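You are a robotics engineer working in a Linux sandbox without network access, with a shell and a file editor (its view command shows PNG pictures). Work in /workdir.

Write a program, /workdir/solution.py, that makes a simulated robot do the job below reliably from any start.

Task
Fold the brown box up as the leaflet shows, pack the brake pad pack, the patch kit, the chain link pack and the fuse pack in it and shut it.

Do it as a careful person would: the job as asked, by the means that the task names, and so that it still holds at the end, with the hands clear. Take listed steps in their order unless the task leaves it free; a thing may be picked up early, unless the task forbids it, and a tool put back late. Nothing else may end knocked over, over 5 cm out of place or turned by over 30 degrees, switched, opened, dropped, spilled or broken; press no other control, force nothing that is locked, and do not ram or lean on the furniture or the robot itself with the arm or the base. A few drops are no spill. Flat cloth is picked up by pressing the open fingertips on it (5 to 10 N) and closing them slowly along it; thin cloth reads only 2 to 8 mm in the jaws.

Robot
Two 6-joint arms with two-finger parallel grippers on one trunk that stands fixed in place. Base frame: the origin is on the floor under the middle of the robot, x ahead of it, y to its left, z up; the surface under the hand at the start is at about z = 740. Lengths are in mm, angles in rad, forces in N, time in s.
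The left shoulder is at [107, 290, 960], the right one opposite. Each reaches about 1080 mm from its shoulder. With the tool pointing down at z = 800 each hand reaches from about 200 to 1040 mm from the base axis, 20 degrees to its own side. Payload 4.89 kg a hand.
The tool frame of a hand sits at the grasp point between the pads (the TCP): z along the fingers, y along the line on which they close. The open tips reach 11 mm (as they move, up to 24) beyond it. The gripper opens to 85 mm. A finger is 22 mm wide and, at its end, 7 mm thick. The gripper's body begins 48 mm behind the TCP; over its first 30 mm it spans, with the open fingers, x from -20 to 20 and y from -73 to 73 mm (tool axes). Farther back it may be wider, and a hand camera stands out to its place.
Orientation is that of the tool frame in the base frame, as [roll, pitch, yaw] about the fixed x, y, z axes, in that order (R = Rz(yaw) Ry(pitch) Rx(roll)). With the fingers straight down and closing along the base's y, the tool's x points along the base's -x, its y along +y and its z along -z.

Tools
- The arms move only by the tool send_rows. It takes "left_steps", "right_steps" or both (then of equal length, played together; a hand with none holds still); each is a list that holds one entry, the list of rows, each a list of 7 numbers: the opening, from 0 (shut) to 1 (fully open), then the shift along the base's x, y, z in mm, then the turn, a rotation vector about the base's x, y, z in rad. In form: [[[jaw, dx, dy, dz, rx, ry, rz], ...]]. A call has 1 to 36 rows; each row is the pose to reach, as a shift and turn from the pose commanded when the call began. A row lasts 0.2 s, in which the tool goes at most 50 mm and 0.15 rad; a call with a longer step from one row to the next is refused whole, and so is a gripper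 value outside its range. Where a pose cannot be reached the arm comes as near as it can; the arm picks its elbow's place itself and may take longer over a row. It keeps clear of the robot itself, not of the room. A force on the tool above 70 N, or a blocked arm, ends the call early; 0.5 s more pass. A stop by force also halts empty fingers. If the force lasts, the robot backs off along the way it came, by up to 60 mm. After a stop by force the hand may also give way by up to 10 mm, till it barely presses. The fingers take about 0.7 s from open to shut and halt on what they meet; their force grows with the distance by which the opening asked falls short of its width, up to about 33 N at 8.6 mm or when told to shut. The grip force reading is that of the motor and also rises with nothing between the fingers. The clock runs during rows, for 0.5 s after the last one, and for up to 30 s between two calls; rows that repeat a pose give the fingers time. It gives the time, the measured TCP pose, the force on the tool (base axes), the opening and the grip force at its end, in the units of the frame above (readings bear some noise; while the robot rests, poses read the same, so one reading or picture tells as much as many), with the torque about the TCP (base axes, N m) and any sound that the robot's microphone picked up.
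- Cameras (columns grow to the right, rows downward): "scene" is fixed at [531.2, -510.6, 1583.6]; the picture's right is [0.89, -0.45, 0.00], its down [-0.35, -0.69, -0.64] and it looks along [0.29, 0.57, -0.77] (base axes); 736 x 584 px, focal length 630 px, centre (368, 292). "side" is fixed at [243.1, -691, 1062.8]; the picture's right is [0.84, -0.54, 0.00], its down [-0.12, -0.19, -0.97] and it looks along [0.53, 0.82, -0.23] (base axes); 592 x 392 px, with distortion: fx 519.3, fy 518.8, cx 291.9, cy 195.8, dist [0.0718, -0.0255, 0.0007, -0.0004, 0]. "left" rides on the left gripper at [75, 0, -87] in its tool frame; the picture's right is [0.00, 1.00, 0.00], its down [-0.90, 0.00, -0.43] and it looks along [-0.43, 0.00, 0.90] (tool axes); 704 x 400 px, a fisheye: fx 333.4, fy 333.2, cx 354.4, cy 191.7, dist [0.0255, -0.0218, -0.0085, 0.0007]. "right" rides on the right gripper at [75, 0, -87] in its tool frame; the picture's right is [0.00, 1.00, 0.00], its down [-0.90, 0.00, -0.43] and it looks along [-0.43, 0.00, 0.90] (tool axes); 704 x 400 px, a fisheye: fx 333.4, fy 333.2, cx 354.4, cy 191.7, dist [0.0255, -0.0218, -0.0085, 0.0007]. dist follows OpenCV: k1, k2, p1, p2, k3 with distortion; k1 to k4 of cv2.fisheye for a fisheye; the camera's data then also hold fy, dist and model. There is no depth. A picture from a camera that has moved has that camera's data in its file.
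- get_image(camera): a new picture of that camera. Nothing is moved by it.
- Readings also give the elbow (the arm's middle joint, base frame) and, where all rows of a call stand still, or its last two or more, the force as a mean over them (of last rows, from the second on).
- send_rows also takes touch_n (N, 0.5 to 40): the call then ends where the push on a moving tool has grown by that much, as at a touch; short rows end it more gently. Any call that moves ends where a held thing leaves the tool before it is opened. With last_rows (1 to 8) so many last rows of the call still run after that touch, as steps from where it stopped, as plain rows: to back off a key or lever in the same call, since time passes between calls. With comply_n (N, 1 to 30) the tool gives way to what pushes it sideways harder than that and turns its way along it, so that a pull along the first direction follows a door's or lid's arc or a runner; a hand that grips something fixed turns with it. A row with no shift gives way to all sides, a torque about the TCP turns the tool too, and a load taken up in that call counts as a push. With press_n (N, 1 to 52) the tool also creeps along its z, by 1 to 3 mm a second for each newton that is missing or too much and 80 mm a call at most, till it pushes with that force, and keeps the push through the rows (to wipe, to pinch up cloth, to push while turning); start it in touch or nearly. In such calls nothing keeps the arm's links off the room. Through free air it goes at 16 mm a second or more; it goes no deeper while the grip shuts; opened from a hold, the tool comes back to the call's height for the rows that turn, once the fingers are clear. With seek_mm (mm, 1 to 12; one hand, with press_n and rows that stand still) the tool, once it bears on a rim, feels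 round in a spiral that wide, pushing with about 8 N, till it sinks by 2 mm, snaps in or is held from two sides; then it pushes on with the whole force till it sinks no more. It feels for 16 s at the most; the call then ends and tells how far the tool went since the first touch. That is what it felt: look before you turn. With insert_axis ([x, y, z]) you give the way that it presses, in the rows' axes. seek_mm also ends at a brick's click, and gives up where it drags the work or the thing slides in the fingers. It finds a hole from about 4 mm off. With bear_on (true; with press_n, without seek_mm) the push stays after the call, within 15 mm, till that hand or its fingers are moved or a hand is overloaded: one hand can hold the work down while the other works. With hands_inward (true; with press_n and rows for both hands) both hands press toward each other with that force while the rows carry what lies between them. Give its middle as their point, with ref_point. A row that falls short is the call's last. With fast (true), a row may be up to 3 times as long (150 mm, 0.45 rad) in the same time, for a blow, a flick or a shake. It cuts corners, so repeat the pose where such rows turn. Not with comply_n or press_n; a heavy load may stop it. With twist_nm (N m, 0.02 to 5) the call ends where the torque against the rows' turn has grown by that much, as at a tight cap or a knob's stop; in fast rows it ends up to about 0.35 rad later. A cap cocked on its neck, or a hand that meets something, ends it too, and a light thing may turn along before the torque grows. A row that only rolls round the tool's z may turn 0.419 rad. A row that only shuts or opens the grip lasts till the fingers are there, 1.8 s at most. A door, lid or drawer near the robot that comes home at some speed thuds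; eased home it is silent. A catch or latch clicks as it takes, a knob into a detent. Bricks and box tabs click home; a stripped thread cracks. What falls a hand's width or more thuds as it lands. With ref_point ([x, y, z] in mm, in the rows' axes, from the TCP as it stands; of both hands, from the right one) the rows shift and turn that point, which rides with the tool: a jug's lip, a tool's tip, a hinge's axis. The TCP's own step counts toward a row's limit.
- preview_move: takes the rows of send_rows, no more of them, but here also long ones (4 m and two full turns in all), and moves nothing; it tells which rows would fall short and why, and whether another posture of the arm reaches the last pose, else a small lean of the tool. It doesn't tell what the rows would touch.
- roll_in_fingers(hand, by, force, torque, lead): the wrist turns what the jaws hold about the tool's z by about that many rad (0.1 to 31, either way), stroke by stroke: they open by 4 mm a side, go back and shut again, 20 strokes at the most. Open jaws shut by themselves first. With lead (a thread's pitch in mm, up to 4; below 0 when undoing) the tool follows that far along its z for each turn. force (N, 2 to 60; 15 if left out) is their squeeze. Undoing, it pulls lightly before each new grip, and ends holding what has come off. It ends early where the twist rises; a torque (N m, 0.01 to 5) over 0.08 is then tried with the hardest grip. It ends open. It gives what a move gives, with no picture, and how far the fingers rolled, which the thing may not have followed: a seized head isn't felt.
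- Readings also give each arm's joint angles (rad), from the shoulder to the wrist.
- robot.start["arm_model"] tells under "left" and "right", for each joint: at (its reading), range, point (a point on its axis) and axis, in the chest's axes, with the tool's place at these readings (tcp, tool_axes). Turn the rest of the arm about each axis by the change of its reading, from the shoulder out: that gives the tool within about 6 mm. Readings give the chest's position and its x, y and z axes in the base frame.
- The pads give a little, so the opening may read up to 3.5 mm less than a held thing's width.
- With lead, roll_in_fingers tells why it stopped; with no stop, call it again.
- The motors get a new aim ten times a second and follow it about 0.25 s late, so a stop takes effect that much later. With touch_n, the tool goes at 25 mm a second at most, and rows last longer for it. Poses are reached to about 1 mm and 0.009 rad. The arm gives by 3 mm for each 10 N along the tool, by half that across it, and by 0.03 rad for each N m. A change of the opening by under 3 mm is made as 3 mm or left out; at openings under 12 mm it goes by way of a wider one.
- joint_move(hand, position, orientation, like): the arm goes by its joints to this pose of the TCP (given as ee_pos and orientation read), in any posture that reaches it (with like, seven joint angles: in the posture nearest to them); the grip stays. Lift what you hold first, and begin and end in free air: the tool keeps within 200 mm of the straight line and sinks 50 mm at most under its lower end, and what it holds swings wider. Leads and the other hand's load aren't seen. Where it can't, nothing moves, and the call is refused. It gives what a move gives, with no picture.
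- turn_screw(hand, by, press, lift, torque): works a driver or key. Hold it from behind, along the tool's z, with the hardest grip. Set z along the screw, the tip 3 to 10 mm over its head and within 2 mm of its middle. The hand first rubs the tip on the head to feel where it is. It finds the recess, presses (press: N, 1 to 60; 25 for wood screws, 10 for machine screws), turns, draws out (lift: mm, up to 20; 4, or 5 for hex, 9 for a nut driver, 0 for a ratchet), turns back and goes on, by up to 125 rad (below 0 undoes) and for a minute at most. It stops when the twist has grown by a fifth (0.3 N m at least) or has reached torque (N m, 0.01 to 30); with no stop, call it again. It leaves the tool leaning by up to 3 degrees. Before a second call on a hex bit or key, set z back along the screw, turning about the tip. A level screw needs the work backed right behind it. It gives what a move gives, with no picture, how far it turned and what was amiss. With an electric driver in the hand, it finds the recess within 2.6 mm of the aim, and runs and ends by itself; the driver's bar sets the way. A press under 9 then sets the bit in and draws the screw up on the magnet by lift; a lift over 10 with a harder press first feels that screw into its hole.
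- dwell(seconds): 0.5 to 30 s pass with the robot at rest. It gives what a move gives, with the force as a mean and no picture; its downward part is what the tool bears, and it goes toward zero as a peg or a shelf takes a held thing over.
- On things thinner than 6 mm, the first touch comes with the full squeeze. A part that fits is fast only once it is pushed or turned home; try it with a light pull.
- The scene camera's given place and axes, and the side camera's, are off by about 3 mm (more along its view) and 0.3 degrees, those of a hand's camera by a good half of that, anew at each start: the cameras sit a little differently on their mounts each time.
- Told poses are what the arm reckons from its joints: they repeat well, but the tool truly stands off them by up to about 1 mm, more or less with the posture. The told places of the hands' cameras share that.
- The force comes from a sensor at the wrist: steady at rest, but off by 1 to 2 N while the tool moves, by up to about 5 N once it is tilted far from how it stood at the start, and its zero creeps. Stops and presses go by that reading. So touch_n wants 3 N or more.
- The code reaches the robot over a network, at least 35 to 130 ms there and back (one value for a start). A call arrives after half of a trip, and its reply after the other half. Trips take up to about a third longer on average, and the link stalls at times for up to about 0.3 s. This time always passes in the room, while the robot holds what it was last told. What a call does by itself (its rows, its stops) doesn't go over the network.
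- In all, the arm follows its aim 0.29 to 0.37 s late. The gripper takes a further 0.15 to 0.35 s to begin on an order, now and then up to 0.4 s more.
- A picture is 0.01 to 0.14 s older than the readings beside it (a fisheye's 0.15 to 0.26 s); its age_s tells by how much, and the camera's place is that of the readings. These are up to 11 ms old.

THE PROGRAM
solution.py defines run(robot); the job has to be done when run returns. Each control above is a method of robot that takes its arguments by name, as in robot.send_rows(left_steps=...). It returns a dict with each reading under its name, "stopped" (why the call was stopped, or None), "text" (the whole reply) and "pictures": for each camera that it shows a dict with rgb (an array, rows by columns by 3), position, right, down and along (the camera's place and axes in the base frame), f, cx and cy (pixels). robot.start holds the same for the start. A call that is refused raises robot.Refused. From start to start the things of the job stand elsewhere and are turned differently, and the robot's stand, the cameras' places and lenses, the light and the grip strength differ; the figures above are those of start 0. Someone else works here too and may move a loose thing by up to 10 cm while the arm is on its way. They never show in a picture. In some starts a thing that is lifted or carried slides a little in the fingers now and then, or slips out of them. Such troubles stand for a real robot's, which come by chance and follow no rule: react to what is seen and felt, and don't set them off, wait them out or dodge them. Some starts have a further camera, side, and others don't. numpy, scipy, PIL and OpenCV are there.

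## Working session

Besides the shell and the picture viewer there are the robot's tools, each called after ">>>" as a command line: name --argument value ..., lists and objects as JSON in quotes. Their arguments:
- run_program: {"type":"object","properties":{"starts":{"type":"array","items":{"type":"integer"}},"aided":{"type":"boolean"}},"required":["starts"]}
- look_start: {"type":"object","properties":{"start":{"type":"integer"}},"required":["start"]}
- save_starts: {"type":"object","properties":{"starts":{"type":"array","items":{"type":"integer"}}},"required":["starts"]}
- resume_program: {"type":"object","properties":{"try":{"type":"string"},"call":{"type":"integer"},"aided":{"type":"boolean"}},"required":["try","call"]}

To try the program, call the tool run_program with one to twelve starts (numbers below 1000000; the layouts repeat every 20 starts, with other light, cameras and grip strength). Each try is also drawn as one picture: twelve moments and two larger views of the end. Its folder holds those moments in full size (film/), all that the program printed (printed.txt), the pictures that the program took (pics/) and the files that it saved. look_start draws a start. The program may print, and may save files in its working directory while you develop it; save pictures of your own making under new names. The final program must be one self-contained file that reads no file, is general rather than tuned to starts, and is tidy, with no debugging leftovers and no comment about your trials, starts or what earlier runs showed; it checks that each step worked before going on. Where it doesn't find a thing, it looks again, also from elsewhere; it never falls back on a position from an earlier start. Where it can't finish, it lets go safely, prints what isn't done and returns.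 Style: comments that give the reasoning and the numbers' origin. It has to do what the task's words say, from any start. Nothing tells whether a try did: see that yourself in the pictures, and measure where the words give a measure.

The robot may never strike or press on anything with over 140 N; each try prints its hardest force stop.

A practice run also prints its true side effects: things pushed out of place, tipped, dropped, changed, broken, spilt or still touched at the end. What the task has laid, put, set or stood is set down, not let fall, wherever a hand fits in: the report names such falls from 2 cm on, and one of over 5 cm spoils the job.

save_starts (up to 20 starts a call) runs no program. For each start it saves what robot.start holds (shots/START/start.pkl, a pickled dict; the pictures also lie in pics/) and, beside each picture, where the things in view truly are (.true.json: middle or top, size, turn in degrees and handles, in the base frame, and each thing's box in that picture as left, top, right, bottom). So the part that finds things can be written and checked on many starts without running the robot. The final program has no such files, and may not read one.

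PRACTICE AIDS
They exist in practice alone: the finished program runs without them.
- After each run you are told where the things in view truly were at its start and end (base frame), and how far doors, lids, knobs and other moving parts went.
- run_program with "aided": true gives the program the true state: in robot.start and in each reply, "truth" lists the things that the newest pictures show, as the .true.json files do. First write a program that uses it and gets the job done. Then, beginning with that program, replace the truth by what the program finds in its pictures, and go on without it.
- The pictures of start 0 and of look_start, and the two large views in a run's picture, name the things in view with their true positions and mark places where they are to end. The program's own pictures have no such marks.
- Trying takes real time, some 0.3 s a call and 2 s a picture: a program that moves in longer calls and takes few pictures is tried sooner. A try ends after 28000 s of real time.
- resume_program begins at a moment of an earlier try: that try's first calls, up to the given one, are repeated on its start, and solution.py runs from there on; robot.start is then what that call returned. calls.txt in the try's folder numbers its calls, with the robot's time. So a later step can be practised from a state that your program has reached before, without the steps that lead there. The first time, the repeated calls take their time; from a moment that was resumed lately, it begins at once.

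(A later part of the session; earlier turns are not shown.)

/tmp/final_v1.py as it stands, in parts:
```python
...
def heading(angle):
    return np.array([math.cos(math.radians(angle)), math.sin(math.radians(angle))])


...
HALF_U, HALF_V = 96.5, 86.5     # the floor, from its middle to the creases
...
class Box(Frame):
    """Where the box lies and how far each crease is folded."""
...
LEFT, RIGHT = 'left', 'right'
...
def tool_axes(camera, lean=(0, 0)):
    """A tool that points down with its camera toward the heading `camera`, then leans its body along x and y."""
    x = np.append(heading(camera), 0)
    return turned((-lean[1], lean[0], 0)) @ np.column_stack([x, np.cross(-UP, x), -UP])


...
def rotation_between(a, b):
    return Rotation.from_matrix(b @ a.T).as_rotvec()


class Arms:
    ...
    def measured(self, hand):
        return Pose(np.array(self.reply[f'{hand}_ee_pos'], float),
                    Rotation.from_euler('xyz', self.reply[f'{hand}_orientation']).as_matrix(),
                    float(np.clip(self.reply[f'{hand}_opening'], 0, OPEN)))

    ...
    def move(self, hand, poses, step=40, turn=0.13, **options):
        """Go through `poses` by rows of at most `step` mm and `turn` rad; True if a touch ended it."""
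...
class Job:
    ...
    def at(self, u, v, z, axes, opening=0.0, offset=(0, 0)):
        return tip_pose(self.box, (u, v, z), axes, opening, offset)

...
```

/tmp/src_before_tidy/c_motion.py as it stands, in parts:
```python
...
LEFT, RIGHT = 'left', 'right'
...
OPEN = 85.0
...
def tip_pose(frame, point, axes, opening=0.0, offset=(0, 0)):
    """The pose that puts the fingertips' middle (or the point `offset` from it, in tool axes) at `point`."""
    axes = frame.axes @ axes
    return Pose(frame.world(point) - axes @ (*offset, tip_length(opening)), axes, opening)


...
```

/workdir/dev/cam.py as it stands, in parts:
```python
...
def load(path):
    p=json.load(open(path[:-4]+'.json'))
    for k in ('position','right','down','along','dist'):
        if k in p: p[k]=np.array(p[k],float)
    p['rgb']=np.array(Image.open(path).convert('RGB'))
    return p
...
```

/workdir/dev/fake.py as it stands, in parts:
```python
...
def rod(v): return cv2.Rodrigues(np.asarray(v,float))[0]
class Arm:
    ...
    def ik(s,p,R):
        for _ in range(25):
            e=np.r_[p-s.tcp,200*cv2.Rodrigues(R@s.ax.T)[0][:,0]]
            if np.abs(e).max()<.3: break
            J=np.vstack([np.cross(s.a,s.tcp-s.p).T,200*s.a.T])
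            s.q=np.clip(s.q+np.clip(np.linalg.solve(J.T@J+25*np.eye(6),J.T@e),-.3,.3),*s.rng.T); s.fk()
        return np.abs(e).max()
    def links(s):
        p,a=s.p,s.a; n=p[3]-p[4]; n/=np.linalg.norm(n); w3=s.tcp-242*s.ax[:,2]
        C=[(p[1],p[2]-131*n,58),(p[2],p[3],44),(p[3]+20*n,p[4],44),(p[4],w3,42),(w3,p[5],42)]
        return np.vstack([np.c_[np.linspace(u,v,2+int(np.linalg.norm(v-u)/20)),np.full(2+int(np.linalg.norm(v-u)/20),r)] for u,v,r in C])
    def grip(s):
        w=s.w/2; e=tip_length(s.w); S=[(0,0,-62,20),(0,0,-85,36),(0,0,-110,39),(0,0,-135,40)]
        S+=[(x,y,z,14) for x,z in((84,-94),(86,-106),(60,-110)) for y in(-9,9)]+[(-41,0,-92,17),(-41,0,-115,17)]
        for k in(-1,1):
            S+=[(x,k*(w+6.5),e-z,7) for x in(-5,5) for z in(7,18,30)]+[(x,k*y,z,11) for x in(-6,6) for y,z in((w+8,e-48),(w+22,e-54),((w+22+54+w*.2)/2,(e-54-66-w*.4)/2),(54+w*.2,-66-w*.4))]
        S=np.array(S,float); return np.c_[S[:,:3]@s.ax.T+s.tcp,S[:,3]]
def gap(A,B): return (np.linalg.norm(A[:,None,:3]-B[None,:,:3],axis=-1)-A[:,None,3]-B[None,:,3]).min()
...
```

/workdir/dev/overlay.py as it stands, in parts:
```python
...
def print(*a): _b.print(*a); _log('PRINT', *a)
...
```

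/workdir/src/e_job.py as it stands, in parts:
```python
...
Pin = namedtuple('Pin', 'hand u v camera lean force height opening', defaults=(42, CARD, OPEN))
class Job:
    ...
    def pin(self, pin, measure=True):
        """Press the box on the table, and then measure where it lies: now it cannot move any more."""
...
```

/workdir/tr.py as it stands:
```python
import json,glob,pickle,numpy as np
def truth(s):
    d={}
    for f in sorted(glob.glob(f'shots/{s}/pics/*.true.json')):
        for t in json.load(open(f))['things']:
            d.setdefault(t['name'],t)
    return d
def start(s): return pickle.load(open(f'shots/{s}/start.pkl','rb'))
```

View /tmp/slips.png

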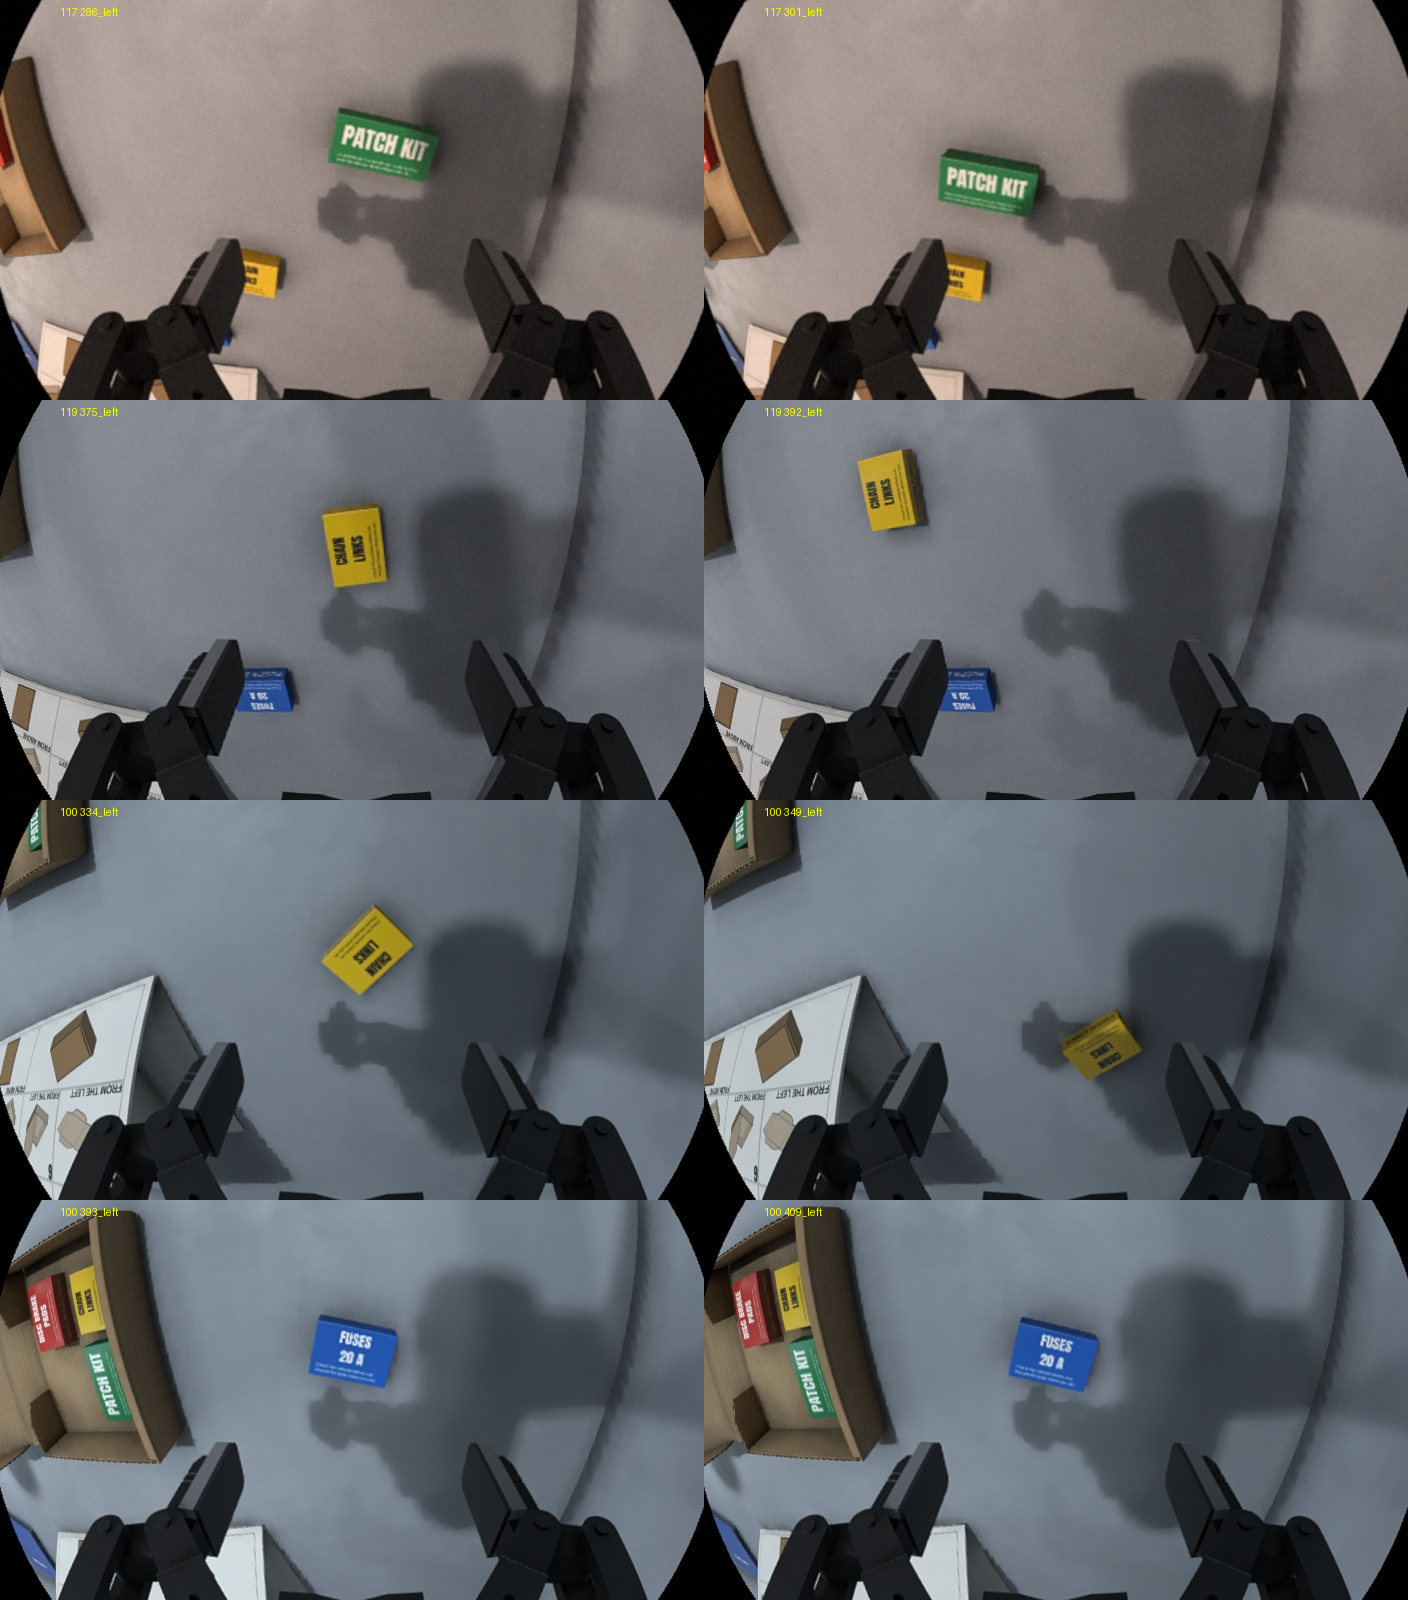

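```bash
cd /workdir && sed -n 180,232p runs/043_start111/calls.txt | awk '{printf "%s:%s:%s  ", $1,$2,$4} END{print ""}'; python3 - <<'E'
import glob,json,os
for r in ['runs/043_start111']:
    print(r)
    for f in sorted(glob.glob(r+'/pics/*.json')):
        d=json.load(open(f))
        print(os.path.basename(f)[:-5],[round(x) for x in d['position']],end='; ')
    print()
E
cat mk
```

```text
180:528.5:dwell  181:530.7:send_rows  182:533.5:send_rows  183:533.7:get_image  184:535.1:send_rows  185:539.4:send_rows  186:542.1:send_rows  187:546.4:send_rows  188:550.1:send_rows  189:552.1:send_rows  190:552.3:get_image  191:557.8:send_rows  192:560.1:send_rows  193:562.7:send_rows  194:565.2:send_rows  195:567.0:send_rows  196:572.3:send_rows  197:574.9:dwell  198:577.3:send_rows  199:580.8:send_rows  200:587.4:dwell  201:589.2:send_rows  202:593.4:send_rows  203:593.5:get_image  204:595.0:send_rows  205:599.2:send_rows  206:602.6:send_rows  207:606.8:send_rows  208:610.6:send_rows  209:612.6:send_rows  210:612.8:get_image  211:615.1:send_rows  212:617.8:send_rows  213:619.9:send_rows  214:627.9:send_rows  215:630.6:send_rows  216:637.2:dwell  217:644.2:send_rows  218:646.4:send_rows  219:647.8:send_rows  220:648.9:send_rows  221:651.6:send_rows  222:655.7:send_rows  223:655.8:get_image  224:656.0:get_image  225:665.0:send_rows  226:669.2:send_rows  227:672.9:send_rows  228:674.9:send_rows  229:675.0:get_image  230:677.8:send_rows  231:678.0:get_image  232:679.4:send_rows  
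runs/043_start111
000_left [516, 482, 1084]; 000_right [485, -29, 1163]; 000_scene [601, -600, 1413]; 000_side [29, -1254, 1446]; 002_right [346, -120, 1138]; 005_left [324, 281, 1138]; 012_right [550, -115, 1007]; 022_left [593, 301, 1008]; 025_left [680, 245, 1027]; 028_left [651, 30, 1028]; 030_left [602, 302, 1008]; 033_right [624, -160, 1028]; 036_right [652, 25, 1027]; 038_right [545, -114, 1008]; 045_right [546, -115, 1008]; 064_right [528, -111, 1006]; 073_left [607, 303, 1008]; 091_left [664, 293, 1007]; 099_right [551, -114, 1008]; 107_right [524, -110, 1007]; 115_right [620, -123, 1007]; 123_left [604, 304, 1009]; 131_left [578, 306, 1008]; 138_left [674, 295, 1007]; 153_left [625, 300, 1007]; 163_left [627, 300, 1008]; 184_left [626, 300, 1008]; 189_right [533, -282, 1008]; 204_right [522, -281, 1008]; 211_right [541, -282, 1008]; 226_right [598, -290, 1007]; 233_right [541, -283, 1008]; 248_right [560, -285, 1007]; 255_right [560, -115, 1008]; 270_left [608, 265, 1108]; 271_right [560, -132, 1108]; 276_right [556, -174, 1109]; 278_right [576, -173, 1107]; 282_left [527, 332, 978]; 284_left [534, 301, 903]; 291_left [589, 87, 922]; 297_left [589, 78, 978]; 299_left [647, 445, 978]; 301_left [661, 404, 903]; 308_left [672, 144, 923]; 314_left [672, 135, 977]; 316_left [804, 294, 977]; 318_left [809, 318, 903]; 324_left [597, 153, 922]; 331_left [597, 144, 978]; 333_left [786, 434, 978]; 335_left [795, 397, 902]; 341_left [665, 78, 922]; 347_left [664, 68, 978]; 349_left [630, 103, 1018]; 352_left [615, 305, 1008]; 373_left [611, 264, 1107]; 374_right [561, -132, 1107]; 
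#!/usr/bin/env python3
"""./mk [final] | ./mk [--tries N] [--until STEP] [--resume RUN STEP]"""
import sys, glob, pickle
a = sys.argv[1:]
src = ''.join(open(f).read() for f in sorted(glob.glob('/workdir/src/*.py')))
if a[:1] != ['final']:
    res = until = None
    if '--resume' in a:
        i = a.index('--resume'); n = a[i + 1].split('_'); d = glob.glob('/workdir/runs/%03d_start%s' % (int(n[0]), n[1] if n[1:] else '*'))[0]
        S = pickle.load(open(d + '/states.pkl', 'rb')); res = [s for k, s in S.items() if a[i + 2] in k][0]
        print('resume try', d.split('/')[-1], 'call', res['n'], res['what'])
    if '--until' in a: until = a[a.index('--until') + 1]
    src += '\n_RESUME = %r\n_UNTIL = %r\n' % (res, until) + open('/workdir/dev/overlay.py').read()
    if '--tries' in a: src += '\n_do0.__globals__["TRIES"] = %s\n' % a[a.index('--tries') + 1]
    if '--extra' in a: src += open(a[a.index('--extra') + 1]).read()
compile(src, 'solution.py', 'exec')
open('/workdir/solution.py', 'w').write(src)
```

```bash
cd /workdir && cat > solution.py <<'E'
def run(robot):
    print(robot.start['text'])
E
```

```text
(no output)
```

>>> resume_program --try "043_start111" --call 218

```text
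start 111: the program ran to its end; ended at 646 s after 0 calls; force stops 0; side effects: spares box is still touched; picture: runs/044_start111/film.png
truly, at the start (base frame, mm): brown box middle [707.0, 91.0, 741.0], turned 169.0 degrees; brake pad pack middle [604.0, 331.0, 750.0], turned 23.0 degrees; brown box inside top [706.0, 89.0, 743.0], turned 169.0 degrees; patch kit middle [725.0, 444.0, 750.0], turned -148.0 degrees; chain link pack middle [881.0, 292.0, 749.0], turned 160.0 degrees; fuse pack middle [864.0, 432.0, 749.0], turned 27.0 degrees; brown box right back ear middle [567.0, 4.0, 741.0], turned to 0.0 degrees (shut 90.0, open 0.0); brown box right lid wing middle [557.0, -105.0, 741.0], turned to 0.0 degrees (shut 90.0, open 0.0); brown box back wall middle [686.0, -19.0, 741.0], turned to -0.0 degrees (shut 90.0, open 0.0); brown box lid middle [666.0, -123.0, 741.0], turned to 0.0 degrees (shut 90.0, open 0.0); brown box right front ear middle [609.0, 224.0, 741.0], turned to -0.0 degrees (shut 90.0, open 0.0); brown box right side middle [588.0, 113.0, 741.0], turned to 0.0 degrees (shut 90.0, open 0.0); brown box inner wall middle [738.0, 254.0, 741.0], turned to -0.0 degrees (shut 90.0, open 0.0); brown box wall top middle [733.0, 228.0, 741.0], turned to -0.0 degrees (shut 90.0, open 0.0); brown box lid flap middle [647.0, -222.0, 741.0], turned to 0.0 degrees (shut 90.0, open 0.0); brown box front wall middle [727.0, 200.0, 741.0], turned to -0.0 degrees (shut 90.0, open 0.0)
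truly, at the end (base frame, mm): brown box middle [706.0, 102.0, 741.0], turned 173.0 degrees; brake pad pack middle [604.0, 331.0, 750.0], turned 23.0 degrees; brown box inside top [706.0, 100.0, 743.0], turned 173.0 degrees; patch kit middle [725.0, 444.0, 750.0], turned -148.0 degrees; chain link pack middle [881.0, 292.0, 749.0], turned 160.0 degrees; fuse pack middle [864.0, 432.0, 749.0], turned 27.0 degrees; brown box inner wall middle [716.0, 181.0, 766.0], turned to 89.4 degrees (shut 90.0, open 0.0); brown box front wall middle [717.0, 188.0, 766.0], turned to 89.4 degrees (shut 90.0, open 0.0); brown box wall top middle [717.0, 185.0, 791.0], turned to 89.8 degrees (shut 90.0, open 0.0); brown box right front ear middle [650.0, 193.0, 766.0], turned to 89.6 degrees (shut 90.0, open 0.0); brown box left front ear middle [784.0, 176.0, 766.0], turned to 89.6 degrees (shut 90.0, open 0.0); brown box right side middle [610.0, 114.0, 766.0], turned to 89.4 degrees (shut 90.0, open 0.0); brown box left side middle [802.0, 90.0, 766.0], turned to 89.4 degrees (shut 90.0, open 0.0); brown box right back ear middle [627.0, 28.0, 766.0], turned to 89.7 degrees (shut 90.0, open 0.0); brown box left back ear middle [764.0, 11.0, 766.0], turned to 90.8 degrees (shut 90.0, open 0.0); brown box back wall middle [693.0, -4.0, 756.0], turned to 36.9 degrees (shut 90.0, open 0.0)
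truly, parts that move: brown box right back ear turns from 90 (shut) to 0 (open) degrees: 0 at the start, -39.2 to 152.2 on the way, 89.7 at the end; brown box right lid wing turns from 90 (shut) to 0 (open) degrees: 0 at the start, 0 to 154.6 on the way, 91 at the end; brown box back wall turns from 90 (shut) to 0 (open) degrees: -0 at the start, -1.7 to 87 on the way, 36.9 at the end; brown box lid turns from 90 (shut) to 0 (open) degrees: 0 at the start, -0.4 to 0.3 on the way, -0 at the end; brown box right front ear turns from 90 (shut) to 0 (open) degrees: -0 at the start, -39.2 to 152 on the way, 89.6 at the end; brown box right side turns from 90 (shut) to 0 (open) degrees: 0 at the start, 0 to 149.4 on the way, 89.4 at the end; brown box inner wall turns from 90 (shut) to 0 (open) degrees: -0 at the start, -0 to 135.1 on the way, 89.4 at the end; brown box wall top turns from 90 (shut) to 0 (open) degrees: -0 at the start, -0 to 91.2 on the way, 89.8 at the end
t: 646.4
left_ee_pos: [706.9, 120.5, 756.7]
left_orientation: [-3.14, 0.44, 1.449]
left_force: [-3.9, 0.3, 23.9]
left_still pressing with: 25
left_wrist_torque: [0.02, 0.25, -0.05]
left_opening: 85.6
left_grip_force: 0.8
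left_joint angles: [0.094, 0.794, 0.0, 1.578, 2.356, 1.131, -1.602]
left_elbow: [360.9, 384.0, 1257.8]
right_ee_pos: [648.5, -195.5, 1021.5]
right_orientation: [3.121, 0.0, 3.018]
right_force: [0.3, 0.2, -0.7]
right_wrist_torque: [-0.03, 0.04, 0.0]
right_opening: 85.2
right_grip_force: 0.0
right_joint angles: [0.141, 0.323, 0.0, 1.508, 1.836, 1.55, 0.265]
right_elbow: [191.9, -393.9, 1363.0]
right joints allow a turn about the tool's z of: [2.793, -3.316]
chest position: [-0.6, -0.0, 960.1]
chest axes: [[1.0, -0.0001, 0.0007], [0.0001, 1.0, 0.0001], [-0.0007, -0.0001, 1.0]]
```

```bash
cd /workdir && ./mk final && cmp solution.py /tmp/final_v1.py && echo restored
```

```text
restored
```

```bash
cd /workdir && cat /tmp/final_v1.py > solution.py && cat >> solution.py <<'E'


def run(robot):
    print(robot.start['text'][:900])
    job = Job(robot)
    job.box = Box((706.3, 101.8, 740), -7.0, {})
    def holding(angle):
        lean = 0.4 * angle
        return job.at(-45, -HALF_V - 212.7 * heading(angle)[0] + 15.5 * heading(lean)[1],
                       1.5 + 212.7 * heading(angle)[1] + 15.5 * heading(lean)[0], tool_axes(180, (0, lean)))
    aim = job.arms.aim[RIGHT]
    print('start', holding(0).position.round(1), aim.position.round(1))
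    poses = [holding(a) for a in range(4, 97, 4)]
    rows = [[float(x) for x in (0, *(p.position - aim.position), *rotation_between(aim.axes, p.axes))] for p in poses]
    print(robot.preview_move(right_steps=[rows])['text'][:900])
    job.arms.aim[RIGHT] = aim._replace(opening=0)
    for a in (72, 80, 84, 88, 92, 96):
        job.arms.move(RIGHT, [holding(b) for b in range(4 if a == 72 else a - 4, a + 1, 4)], step=15)
        r = job.arms.reply
        print(a, (job.arms.measured(RIGHT).position - holding(a).position).round(1), r['right_force'], r['left_force'],
              [l for l in r['text'].split('\n') if ':' not in l[:24] or 'short' in l or 'near' in l][:3])
E
```

```text
(no output)
```

>>> resume_program --try "043_start111" --call 213

```text
start 111: the program ran to its end; ended at 635 s after 7 calls; force stops 0; side effects: spares box is still touched; spares box flap is still touched; picture: runs/045_start111/film.png
truly, at the start (base frame, mm): brown box middle [707.0, 91.0, 741.0], turned 169.0 degrees; brake pad pack middle [604.0, 331.0, 750.0], turned 23.0 degrees; brown box inside top [706.0, 89.0, 743.0], turned 169.0 degrees; patch kit middle [725.0, 444.0, 750.0], turned -148.0 degrees; chain link pack middle [881.0, 292.0, 749.0], turned 160.0 degrees; fuse pack middle [864.0, 432.0, 749.0], turned 27.0 degrees; brown box right back ear middle [567.0, 4.0, 741.0], turned to 0.0 degrees (shut 90.0, open 0.0); brown box right lid wing middle [557.0, -105.0, 741.0], turned to 0.0 degrees (shut 90.0, open 0.0); brown box back wall middle [686.0, -19.0, 741.0], turned to -0.0 degrees (shut 90.0, open 0.0); brown box lid middle [666.0, -123.0, 741.0], turned to 0.0 degrees (shut 90.0, open 0.0); brown box right front ear middle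 [609.0, 224.0, 741.0], turned to -0.0 degrees (shut 90.0, open 0.0); brown box right side middle [588.0, 113.0, 741.0], turned to 0.0 degrees (shut 90.0, open 0.0); brown box inner wall middle [738.0, 254.0, 741.0], turned to -0.0 degrees (shut 90.0, open 0.0); brown box wall top middle [733.0, 228.0, 741.0], turned to -0.0 degrees (shut 90.0, open 0.0); brown box lid flap middle [647.0, -222.0, 741.0], turned to 0.0 degrees (shut 90.0, open 0.0); brown box front wall middle [727.0, 200.0, 741.0], turned to -0.0 degrees (shut 90.0, open 0.0)
truly, at the end (base frame, mm): brown box middle [706.0, 101.0, 741.0], turned 173.0 degrees; brake pad pack middle [604.0, 331.0, 750.0], turned 23.0 degrees; brown box inside top [706.0, 100.0, 743.0], turned 173.0 degrees; patch kit middle [725.0, 444.0, 750.0], turned -148.0 degrees; chain link pack middle [881.0, 292.0, 749.0], turned 160.0 degrees; fuse pack middle [864.0, 432.0, 749.0], turned 27.0 degrees; brown box lid flap middle [698.0, 36.0, 969.0], turned to 33.9 degrees (shut 90.0, open 0.0); brown box inner wall middle [716.0, 180.0, 766.0], turned to 89.4 degrees (shut 90.0, open 0.0); brown box front wall middle [717.0, 188.0, 766.0], turned to 89.4 degrees (shut 90.0, open 0.0); brown box wall top middle [717.0, 184.0, 791.0], turned to 89.8 degrees (shut 90.0, open 0.0); brown box right front ear middle [650.0, 193.0, 766.0], turned to 89.6 degrees (shut 90.0, open 0.0); brown box left front ear middle [784.0, 176.0, 766.0], turned to 89.6 degrees (shut 90.0, open 0.0); brown box right side middle [610.0, 114.0, 766.0], turned to 89.4 degrees (shut 90.0, open 0.0); brown box left side middle [802.0, 89.0, 766.0], turned to 89.4 degrees (shut 90.0, open 0.0); brown box back wall middle [695.0, 14.0, 766.0], turned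 to 87.4 degrees (shut 90.0, open 0.0); brown box right lid wing middle [607.0, 49.0, 874.0], turned to 91.0 degrees (shut 90.0, open 0.0)
truly, parts that move: brown box right back ear turns from 90 (shut) to 0 (open) degrees: 0 at the start, -39.2 to 152.2 on the way, 89.7 at the end; brown box right lid wing turns from 90 (shut) to 0 (open) degrees: 0 at the start, 0 to 154.6 on the way, 91 at the end; brown box back wall turns from 90 (shut) to 0 (open) degrees: -0 at the start, -1.7 to 87.4 on the way, 87.4 at the end; brown box lid turns from 90 (shut) to 0 (open) degrees: 0 at the start, -0.4 to 0.3 on the way, -0 at the end; brown box right front ear turns from 90 (shut) to 0 (open) degrees: -0 at the start, -39.2 to 152 on the way, 89.6 at the end; brown box right side turns from 90 (shut) to 0 (open) degrees: 0 at the start, 0 to 149.4 on the way, 89.4 at the end; brown box inner wall turns from 90 (shut) to 0 (open) degrees: -0 at the start, -0 to 135.1 on the way, 89.4 at the end; brown box wall top turns from 90 (shut) to 0 (open) degrees: -0 at the start, -0 to 91.2 on the way, 89.8 at the end
t: 619.9
left_ee_pos: [706.4, 120.2, 756.7]
left_orientation: [-3.142, 0.443, 1.451]
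left_force: [-4.2, -2.5, 23.9]
left_mean force: [-4.23, -2.28, 23.94]
left_still pressing with: 25
left_wrist_torque: [-0.02, 0.17, 0.01]
left_opening: 85.6
left_grip_force: 0.0
left_joint angles: [0.094, 0.792, 0.0, 1.581, 2.36, 1.127, -1.6]
left_elbow: [361.1, 385.0, 1258.1]
right_ee_pos: [624.4, -189.3, 781.1]
right_orientation: [3.136, -0.004, 3.018]
right_force: [0.0, 1.6, -1.1]
right_mean force: [0.31, -0.38, -0.42]
right_wrist_torque: [0.14, -0.28, -0.07]
right_opening: 2.9
right_grip_force: 28.9
right_joint angles: [0.164, 0.583, 0.0, 1.827, 2.407, 1.566, 0.288]
right_elbow: [289.8, -375.0, 1315.1]
right joints allow a turn about the tool's z of: [2.618, -3.316]
chest position: [-0.6, -0.2, 960.1]
chest axes: [[1.0, 0.0, 0.0006], [0.0, 1.0, 0.0001], [-0.0006, -0.0001, 1.0]]
start [ 625.2 -189.7  781.2] [ 624.4 -189.3  781.1]
right hand would fall short: row 24 (row 24: joint 3 at its end (1 is at the shoulder); short by 13.0 mm and 0.017 rad; no clear posture reaches the last pose from here; it does with the tool turned by [0.524, -0.07, 0.0] rad about the base axes)
72 [-0.2 -0.9 -1.7] [1.3, -2.4, -6.4] [-4.6, -0.6, 24.6] ['left_still pressing with: 25', "right joints allow a turn about the tool's z of: [2.269, -3.665]"]
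80 [-0.3 -1.  -1.7] [1.5, -3.7, -4.9] [-4.4, -0.6, 23.9] ['left_still pressing with: 25', "right joints allow a turn about the tool's z of: [2.269, -3.84]"]
84 [-0.2 -0.7 -1.5] [2.3, -4.6, -4.9] [-4.3, 0.1, 24.2] ['left_still pressing with: 25', "right joints allow a turn about the tool's z of: [2.094, -3.84]"]
88 [-0.3 -1.2 -1.3] [-0.9, -3.8, -4.8] [-4.2, -0.6, 23.7] ['left_still pressing with: 25', "right joints allow a turn about the tool's z of: [2.094, -3.84]"]
92 [ 0.1 -1.5 -1.1] [3.1, -5.4, -4.0] [-5.1, 0.0, 26.5] ['left_still pressing with: 25', "right joints allow a turn about the tool's z of: [2.094, -3.84]"]
96 [ -1.9 -14.8   0.1] [6.4, -5.3, -1.9] [-5.0, 0.0, 24.8] ['left_still pressing with: 25', 'right hand out of reach, approached as far as the arm can: row 2 (row 2: joint 3 at its end (1 is at the shoulder); short by 5.0 mm and 0.017 rad)', "right joints allow a turn about the tool's z of: [2.094, -3.84]"]
```

```bash
cd /workdir && ./mk final && cmp solution.py /tmp/final_v1.py && echo restored
```

```text
restored
```

```bash
cd /workdir && wc -l dev/fake.py && cat dev/fake.py && ls dev
```

```text
93 dev/fake.py
"""kinematic dry run: python3 dev/fake.py [layouts]"""
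import sys,glob; sys.path[:0]=['.','dev']
from tr import truth,start
exec(''.join(open(f).read() for f in sorted(glob.glob('src/*.py'))))
EDGE=[525,375,425,525,375,325,430,330,525,375,325,525,425,525,430,480,375,480,425,325]
WALL=[600,600,650,600,700,650,700,650,650,600,700,650,650,600,600,600,700,600,600,600]
def rod(v): return cv2.Rodrigues(np.asarray(v,float))[0]
class Arm:
    def __init__(s,m):
        i=[0,1,3,4,5,6]; s.q0=np.array(m['at'])[i]; s.q=s.q0.copy(); s.P=np.array(m['point'])[i]+[0,0,960]; s.A=np.array(m['axis'])[i]
        s.A/=np.linalg.norm(s.A,axis=1,keepdims=True); s.rng=np.array(m['range'])[i]; s.t=np.array(m['tcp'])+[0,0,960]; s.R=np.array(m['tool_axes']).T
        u,_,vt=np.linalg.svd(s.R); s.R=u@vt; s.w=85.; s.fk()
    def fk(s):
        R=np.eye(3); t=np.zeros(3); s.p=[]; s.a=[]
        for k in range(6):
            s.p.append(R@s.P[k]+t); s.a.append(R@s.A[k]); Q=rod(s.A[k]*(s.q[k]-s.q0[k])); t=t+R@(s.P[k]-Q@s.P[k]); R=R@Q
        s.p=np.array(s.p); s.a=np.array(s.a); s.tcp=R@s.t+t; s.ax=R@s.R
    def ik(s,p,R):
        for _ in range(25):
            e=np.r_[p-s.tcp,200*cv2.Rodrigues(R@s.ax.T)[0][:,0]]
            if np.abs(e).max()<.3: break
            J=np.vstack([np.cross(s.a,s.tcp-s.p).T,200*s.a.T])
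            s.q=np.clip(s.q+np.clip(np.linalg.solve(J.T@J+25*np.eye(6),J.T@e),-.3,.3),*s.rng.T); s.fk()
        return np.abs(e).max()
    def links(s):
        p,a=s.p,s.a; n=p[3]-p[4]; n/=np.linalg.norm(n); w3=s.tcp-242*s.ax[:,2]
        C=[(p[1],p[2]-131*n,58),(p[2],p[3],44),(p[3]+20*n,p[4],44),(p[4],w3,42),(w3,p[5],42)]
        return np.vstack([np.c_[np.linspace(u,v,2+int(np.linalg.norm(v-u)/20)),np.full(2+int(np.linalg.norm(v-u)/20),r)] for u,v,r in C])
    def grip(s):
        w=s.w/2; e=tip_length(s.w); S=[(0,0,-62,20),(0,0,-85,36),(0,0,-110,39),(0,0,-135,40)]
        S+=[(x,y,z,14) for x,z in((84,-94),(86,-106),(60,-110)) for y in(-9,9)]+[(-41,0,-92,17),(-41,0,-115,17)]
        for k in(-1,1):
            S+=[(x,k*(w+6.5),e-z,7) for x in(-5,5) for z in(7,18,30)]+[(x,k*y,z,11) for x in(-6,6) for y,z in((w+8,e-48),(w+22,e-54),((w+22+54+w*.2)/2,(e-54-66-w*.4)/2),(54+w*.2,-66-w*.4))]
        S=np.array(S,float); return np.c_[S[:,:3]@s.ax.T+s.tcp,S[:,3]]
def gap(A,B): return (np.linalg.norm(A[:,None,:3]-B[None,:,:3],axis=-1)-A[:,None,3]-B[None,:,3]).min()
class Fake:
    class Refused(Exception): pass
    def __init__(s,n):
        s.n=n; s.start=start(n); s.arm={h:Arm(s.start['arm_model'][h]) for h in OTHER}; s.tag=''; s.log={}; s.t=0; s.calls=0
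    def reply(s,stop=None):
        r={'stopped':stop,'text':'click'}
        for h,a in s.arm.items(): r.update({h+'_ee_pos':a.tcp,h+'_orientation':Rotation.from_matrix(a.ax).as_euler('xyz'),h+'_opening':a.w,h+'_force':[0,0,0]})
        return r
    def dwell(s,seconds): s.t+=seconds; return s.reply()
    def note(s,k,v):
        d=s.log.setdefault(s.tag,{}); 
        if v<d.get(k,(1e9,))[0]: d[k]=(v,[s.job.box.local(a.tcp).round().astype(int).tolist() for a in s.arm.values()] if s.job.box else '')
    def send_rows(s,touch_n=None,**kw):
        H={h:(s.arm[h].tcp,s.arm[h].ax,kw[h+'_steps'][0]) for h in OTHER if h+'_steps' in kw}; s.t+=.5; s.calls+=1; stop=None
        if touch_n and s.touch is not None:
            (h,(p0,R0,rows)),=H.items()
            k=np.linalg.norm(rows[-1][1:4]); rows=[[rows[-1][0]]+list(np.array(rows[-1][1:])*max(0,k-s.touch)/k*f) for f in(.33,.66,1)]; stop='as was asked'; H={h:(p0,R0,rows)}
        for i in range(len(next(iter(H.values()))[2])):
            s.t+=.2
            for h,(p0,R0,rows) in H.items():
                a=s.arm[h]; r=rows[i]; a.w=r[0]*85; s.note('ik',-a.ik(p0+r[1:4],rod(r[4:])@R0))
            L,Rr=s.arm['left'],s.arm['right']; l,rl,g,rg=L.links(),Rr.links(),L.grip(),Rr.grip()
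            s.note('links',gap(l,rl)); s.note('grip',min(gap(g,rg),gap(g,rl),gap(l,rg)))
            s.note('wall',WALL[s.n]-max((l[:,1]+l[:,3]).max(),(g[:,1]+g[:,3]).max()))
            s.note('low',min((x[:,2]-x[:,3]).min() for x in(l,rl))-740)
            s.note('elbow',np.degrees(a.q[2])); s.note('lim',np.degrees(min((a.q-a.rng[:,0])[[0,1,3,4,5]].min(),(a.rng[:,1]-a.q).min())))
        return s.reply(stop)
def require(c,m): pass
_move=Arms.move
def mv(self,hand,poses,step=40,turn=.13,**o):
    c=sys._getframe(1).f_code.co_name
    self.robot.touch={'land':9,'lift_panel':{2:6,4:None,3:12}.get(step),'put':4,'latch_front':12}.get(c)
    return _move(self,hand,poses,step,turn,**o)
Arms.move=mv
class Dry(Job):
    def picture(s,hand): s.robot.pics+=1
    def see_box(s,views,**k): return True
    def see_pack(s,*a): return True
score_folds=lambda *a:0
def dry(n):
    global spot_box,fit_box,find_table_edge
    F=Fake(n); F.pics=0; j=F.job=Dry(F); T=truth(n); b=T['brown box']; B0=Box((*b['centre'][:2],740),wrapped(b['yaw']+180))
    j.packs={k:Pack((*T[k]['centre'][:2],740),T[k]['yaw'],PACKS[k][0]) for k in PACKS}
    spot_box=lambda v,g,*a:g; fit_box=lambda v,g,*a,**k:Fit(j.box or B0,{},999,1,0)
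    find_table_edge=lambda v,ax,*a:((EDGE[n]+4,WALL[n]-24)[ax],1)
    for st in j.steps():
        F.tag=st[0]; j.folds_before=j.box and j.box.folds; st[1](*st[2:])
    if len(sys.argv)>1: print('%2d from %s %.0f to %s %.0f edge %d  t=%.0f calls %d pics %d'%(n,B0.origin[:2],B0.yaw,j.place.origin[:2],j.place.yaw,EDGE[n],F.t,F.calls,F.pics),flush=True)
    return F.log
if __name__=='__main__':
    from multiprocessing import Pool
    ns=[int(a) for a in sys.argv[1:]] or list(range(20))
    logs=dict(zip(ns,Pool(2).map(dry,ns)))
    LIM={'ik':-1,'links':50,'grip':20,'wall':15,'low':90,'elbow':20,'lim':6}
    for tag in logs[ns[0]]:
        for k,lim in LIM.items():
            vals=sorted((logs[n][tag][k][0],n) for n in ns if tag in logs[n])
            if vals[0][0]<lim: print('%-28s %-5s'%(tag,k),' '.join('%d:%.0f'%(n,v) for v,n in vals[:6] if v<lim),logs[vals[0][1]][tag][k][1])
cam.py
colstat.py
e1.py
e2.py
e3.py
e4.py
e5.py
e6.py
e7.py
e7_ok.py
e8.py
e9.py
ed.py
fake.py
ft.py
job.py
lib0.py
lifts.py
mont.py
overlay.py
pall.py
prof.py
pt.py
rp.py
s_fw.py
st.py
vp.py
vt.py
wall.py
x_botch.py
x_drop0.py
x_off.py
x_retry.py
```

```bash
cd /workdir && cat > dev/lidgap.py <<'E'
import sys; sys.path[:0]=['.','dev']; a=sys.argv; sys.argv=sys.argv[:1]
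import fake; from fake import *
S=start(11)
print({k:np.round(S['arm_model']['right'][k],2).tolist() for k in('range',)})
def go(arm,pose):
    p0,R0=arm.tcp.copy(),arm.ax.copy(); sw=rotation_between(R0,pose.axes)
    for f in np.linspace(0,1,12)[1:]: e=arm.ik(p0+(pose.position-p0)*f,rod(sw*f)@R0)
    return e
def test(x,y,yaw,pin=Pin(LEFT,0,25,90,(0,25)),k=.4,u=-45,verbose=False):
    B=Box((x,y,740),yaw); L,Rr=Arm(S['arm_model']['left']),Arm(S['arm_model']['right'])
    go(L,tip_pose(B,(-40,190,170),tool_axes(180),OPEN)); e=go(L,tip_pose(B,(pin.u,pin.v,3),tool_axes(pin.camera,pin.lean),OPEN)); Rr.w=3
    out=[]
    for angle in (0,30,60,80,88,92,96):
        lean=k*angle
        e=max(e,go(Rr,tip_pose(B,(u,-HALF_V-212.7*heading(angle)[0]+15.5*heading(lean)[1],1.5+212.7*heading(angle)[1]+15.5*heading(lean)[0]),tool_axes(180,(0,lean)))))
        l,rl,g,rg=L.links(),Rr.links(),L.grip(),Rr.grip()
        out.append((angle,round(gap(l,rl)),round(min(gap(g,rg),gap(g,rl),gap(l,rg)))))
        if verbose: print(out[-1],Rr.q.round(2),round(e,1))
    return out[-1][1:],round(e,1),round(max((l[:,1]+l[:,3]).max(),(g[:,1]+g[:,3]).max()))
if __name__=='__main__':
    test(706,102,-7,verbose=True)
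    for p in [(708,102,-7),(622,133,3),(683,-4,8),(480,139,-2),(571,4,3),(650,13,10),(464,-50,2),(515,152,4),(700,120,-12),(500,140,-12),(700,0,-12)]:
        print(p,test(*p))
E
python3 dev/lidgap.py
```

```text
{'range': [[-2.97, 2.97], [-1.66, 1.95], [0.0, 0.0], [0.03, 2.86], [-1.15, 4.76], [-2.97, 2.97], [-3.05, 3.05]]}
(0, 310, 251) [0.17 0.58 1.83 2.41 1.57 0.29] 0.0
(30, 272, 218) [0.3  0.51 1.6  2.02 1.76 0.43] 0.1
(60, 191, 165) [0.47 0.64 1.17 1.57 1.92 0.63] 0.2
(80, 121, 103) [0.58 0.86 0.73 1.21 1.99 0.78] 0.2
(88, 92, 70) [0.62 1.02 0.44 1.02 2.01 0.84] 0.2
(92, 77, 54) [0.63 1.15 0.18 0.86 2.02 0.87] 0.2
(96, -25, -35) [0.65 1.56 0.03 0.41 2.03 0.88] 24.5
(708, 102, -7) ((-17, -36), np.float64(44.8), 433)
(622, 133, 3) ((68, 44), np.float64(0.2), 460)
(683, -4, 8) ((71, 47), np.float64(0.1), 381)
(480, 139, -2) ((65, 40), np.float64(0.2), 465)
(571, 4, 3) ((71, 47), np.float64(0.1), 385)
(650, 13, 10) ((71, 47), np.float64(0.1), 388)
(464, -50, 2) ((71, 47), np.float64(0.1), 353)
(515, 152, 4) ((68, 43), np.float64(0.2), 475)
(700, 120, -12) ((197, 78), np.float64(451.3), 445)
(500, 140, -12) ((56, 29), np.float64(0.2), 464)
(700, 0, -12) ((65, 40), np.float64(0.2), 385)
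```

```bash
cd /workdir && nproc && cat dev/tr.py 2>/dev/null || cat tr.py; time python3 dev/fake.py 11 12 0 3 2>&1 | tail -20; python3 - <<'E'
import sys; sys.path[:0]=['.','dev']
from tr import truth
EDGE=[525,375,425,525,375,325,430,330,525,375,325,525,425,525,430,480,375,480,425,325]
WALL=[600,600,650,600,700,650,700,650,650,600,700,650,650,600,600,600,700,600,600,600]
for n in range(20):
    T=truth(n); b=T['brown box']
    P=[T[k]['centre'] for k in ('brake pad pack','patch kit','chain link pack','fuse pack')]
    print(n,EDGE[n],WALL[n],[round(x) for x in b['centre'][:2]],round((b['yaw']+360)%360-180),'dx',round(b['centre'][0]-EDGE[n]),[(round(p[0]),round(p[1])) for p in P])
E
```

```text
2
import json,glob,pickle,numpy as np
def truth(s):
    d={}
    for f in sorted(glob.glob(f'shots/{s}/pics/*.true.json')):
        for t in json.load(open(f))['things']:
            d.setdefault(t['name'],t)
    return d
def start(s): return pickle.load(open(f'shots/{s}/start.pkl','rb'))
11 from [707.  91.] -11 to [667.  91.] -3 edge 525  t=660 calls 238 pics 51
12 from [724. 109.] -12 to [604. 129.] 4 edge 425  t=660 calls 238 pics 51
 3 from [681. 115.] 10 to [661.  95.] 2 edge 525  t=707 calls 258 pics 55
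 0 from [745.  79.] 7 to [675.  69.] -1 edge 525  t=704 calls 258 pics 55
fold the far side            grip  0:18 3:18 11:18 12:19 [[71, 10, 42], [-49, -30, 18]]
latch the inner wall         links 3:47 0:49 [[-53, 83, 45], [66, 76, 69]]
latch the inner wall         grip  11:15 0:15 12:15 3:15 [[-53, 83, 45], [58, 52, 137]]
fold the near wing           links 11:50 3:50 0:50 [[40, -225, 18], [-75, -230, 27]]
fold the near wing           grip  12:15 11:15 0:15 3:15 [[40, -225, 18], [-75, -230, 27]]
fold the far wing            grip  12:15 3:15 0:15 11:15 [[-22, -180, 18], [75, -228, 27]]
fold the flap                grip  3:14 0:14 12:14 11:14 [[0, -166, 18], [0, -282, 27]]
shut the lid                 wall  3:14 [[0, 141, 88], [0, -58, 73]]
0 525 600 [745, 79] 7 dx 220 [(613, 309), (689, 413), (881, 408), (710, 325)]
1 375 600 [581, 67] -15 dx 206 [(541, 448), (608, 334), (499, 347), (768, 355)]
2 425 650 [582, 84] -12 dx 157 [(767, 265), (575, 341), (735, 397), (831, 356)]
3 525 600 [681, 115] 10 dx 156 [(707, 381), (843, 440), (857, 278), (945, 416)]
4 375 700 [545, 73] 9 dx 170 [(493, 322), (657, 532), (714, 300), (586, 395)]
5 325 650 [540, 109] -3 dx 215 [(394, 404), (632, 394), (499, 366), (719, 363)]
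6 430 700 [582, 141] 0 dx 152 [(694, 430), (573, 593), (566, 372), (800, 381)]
7 330 650 [446, 136] -1 dx 116 [(382, 441), (653, 438), (517, 451), (755, 360)]
8 525 650 [801, 115] 6 dx 276 [(711, 415), (939, 471), (612, 412), (920, 368)]
9 375 600 [571, 4] -29 dx 196 [(590, 470), (624, 299), (522, 309), (726, 228)]
10 325 700 [509, 112] -7 dx 184 [(646, 541), (546, 561), (536, 370), (710, 368)]
11 525 650 [707, 91] -11 dx 182 [(604, 331), (725, 444), (881, 292), (864, 432)]
12 425 650 [724, 109] -12 dx 299 [(497, 430), (646, 383), (633, 472), (862, 346)]
13 525 600 [708, 9] 13 dx 183 [(882, 452), (644, 388), (832, 255), (872, 352)]
14 430 600 [586, 60] 28 dx 156 [(664, 297), (579, 386), (685, 429), (835, 205)]
15 480 600 [672, 13] 0 dx 192 [(756, 452), (567, 288), (874, 301), (681, 366)]
16 375 700 [499, 146] 3 dx 124 [(451, 460), (699, 341), (758, 544), (552, 547)]
17 480 600 [709, 34] 19 dx 229 [(884, 374), (645, 424), (765, 309), (852, 239)]
18 425 600 [593, 42] 7 dx 168 [(515, 318), (741, 426), (602, 293), (562, 399)]
19 325 600 [484, 29] 36 dx 159 [(406, 308), (569, 318), (576, 397), (716, 310)]
real	0m5.359s
user	0m10.119s
sys	0m0.106s
```

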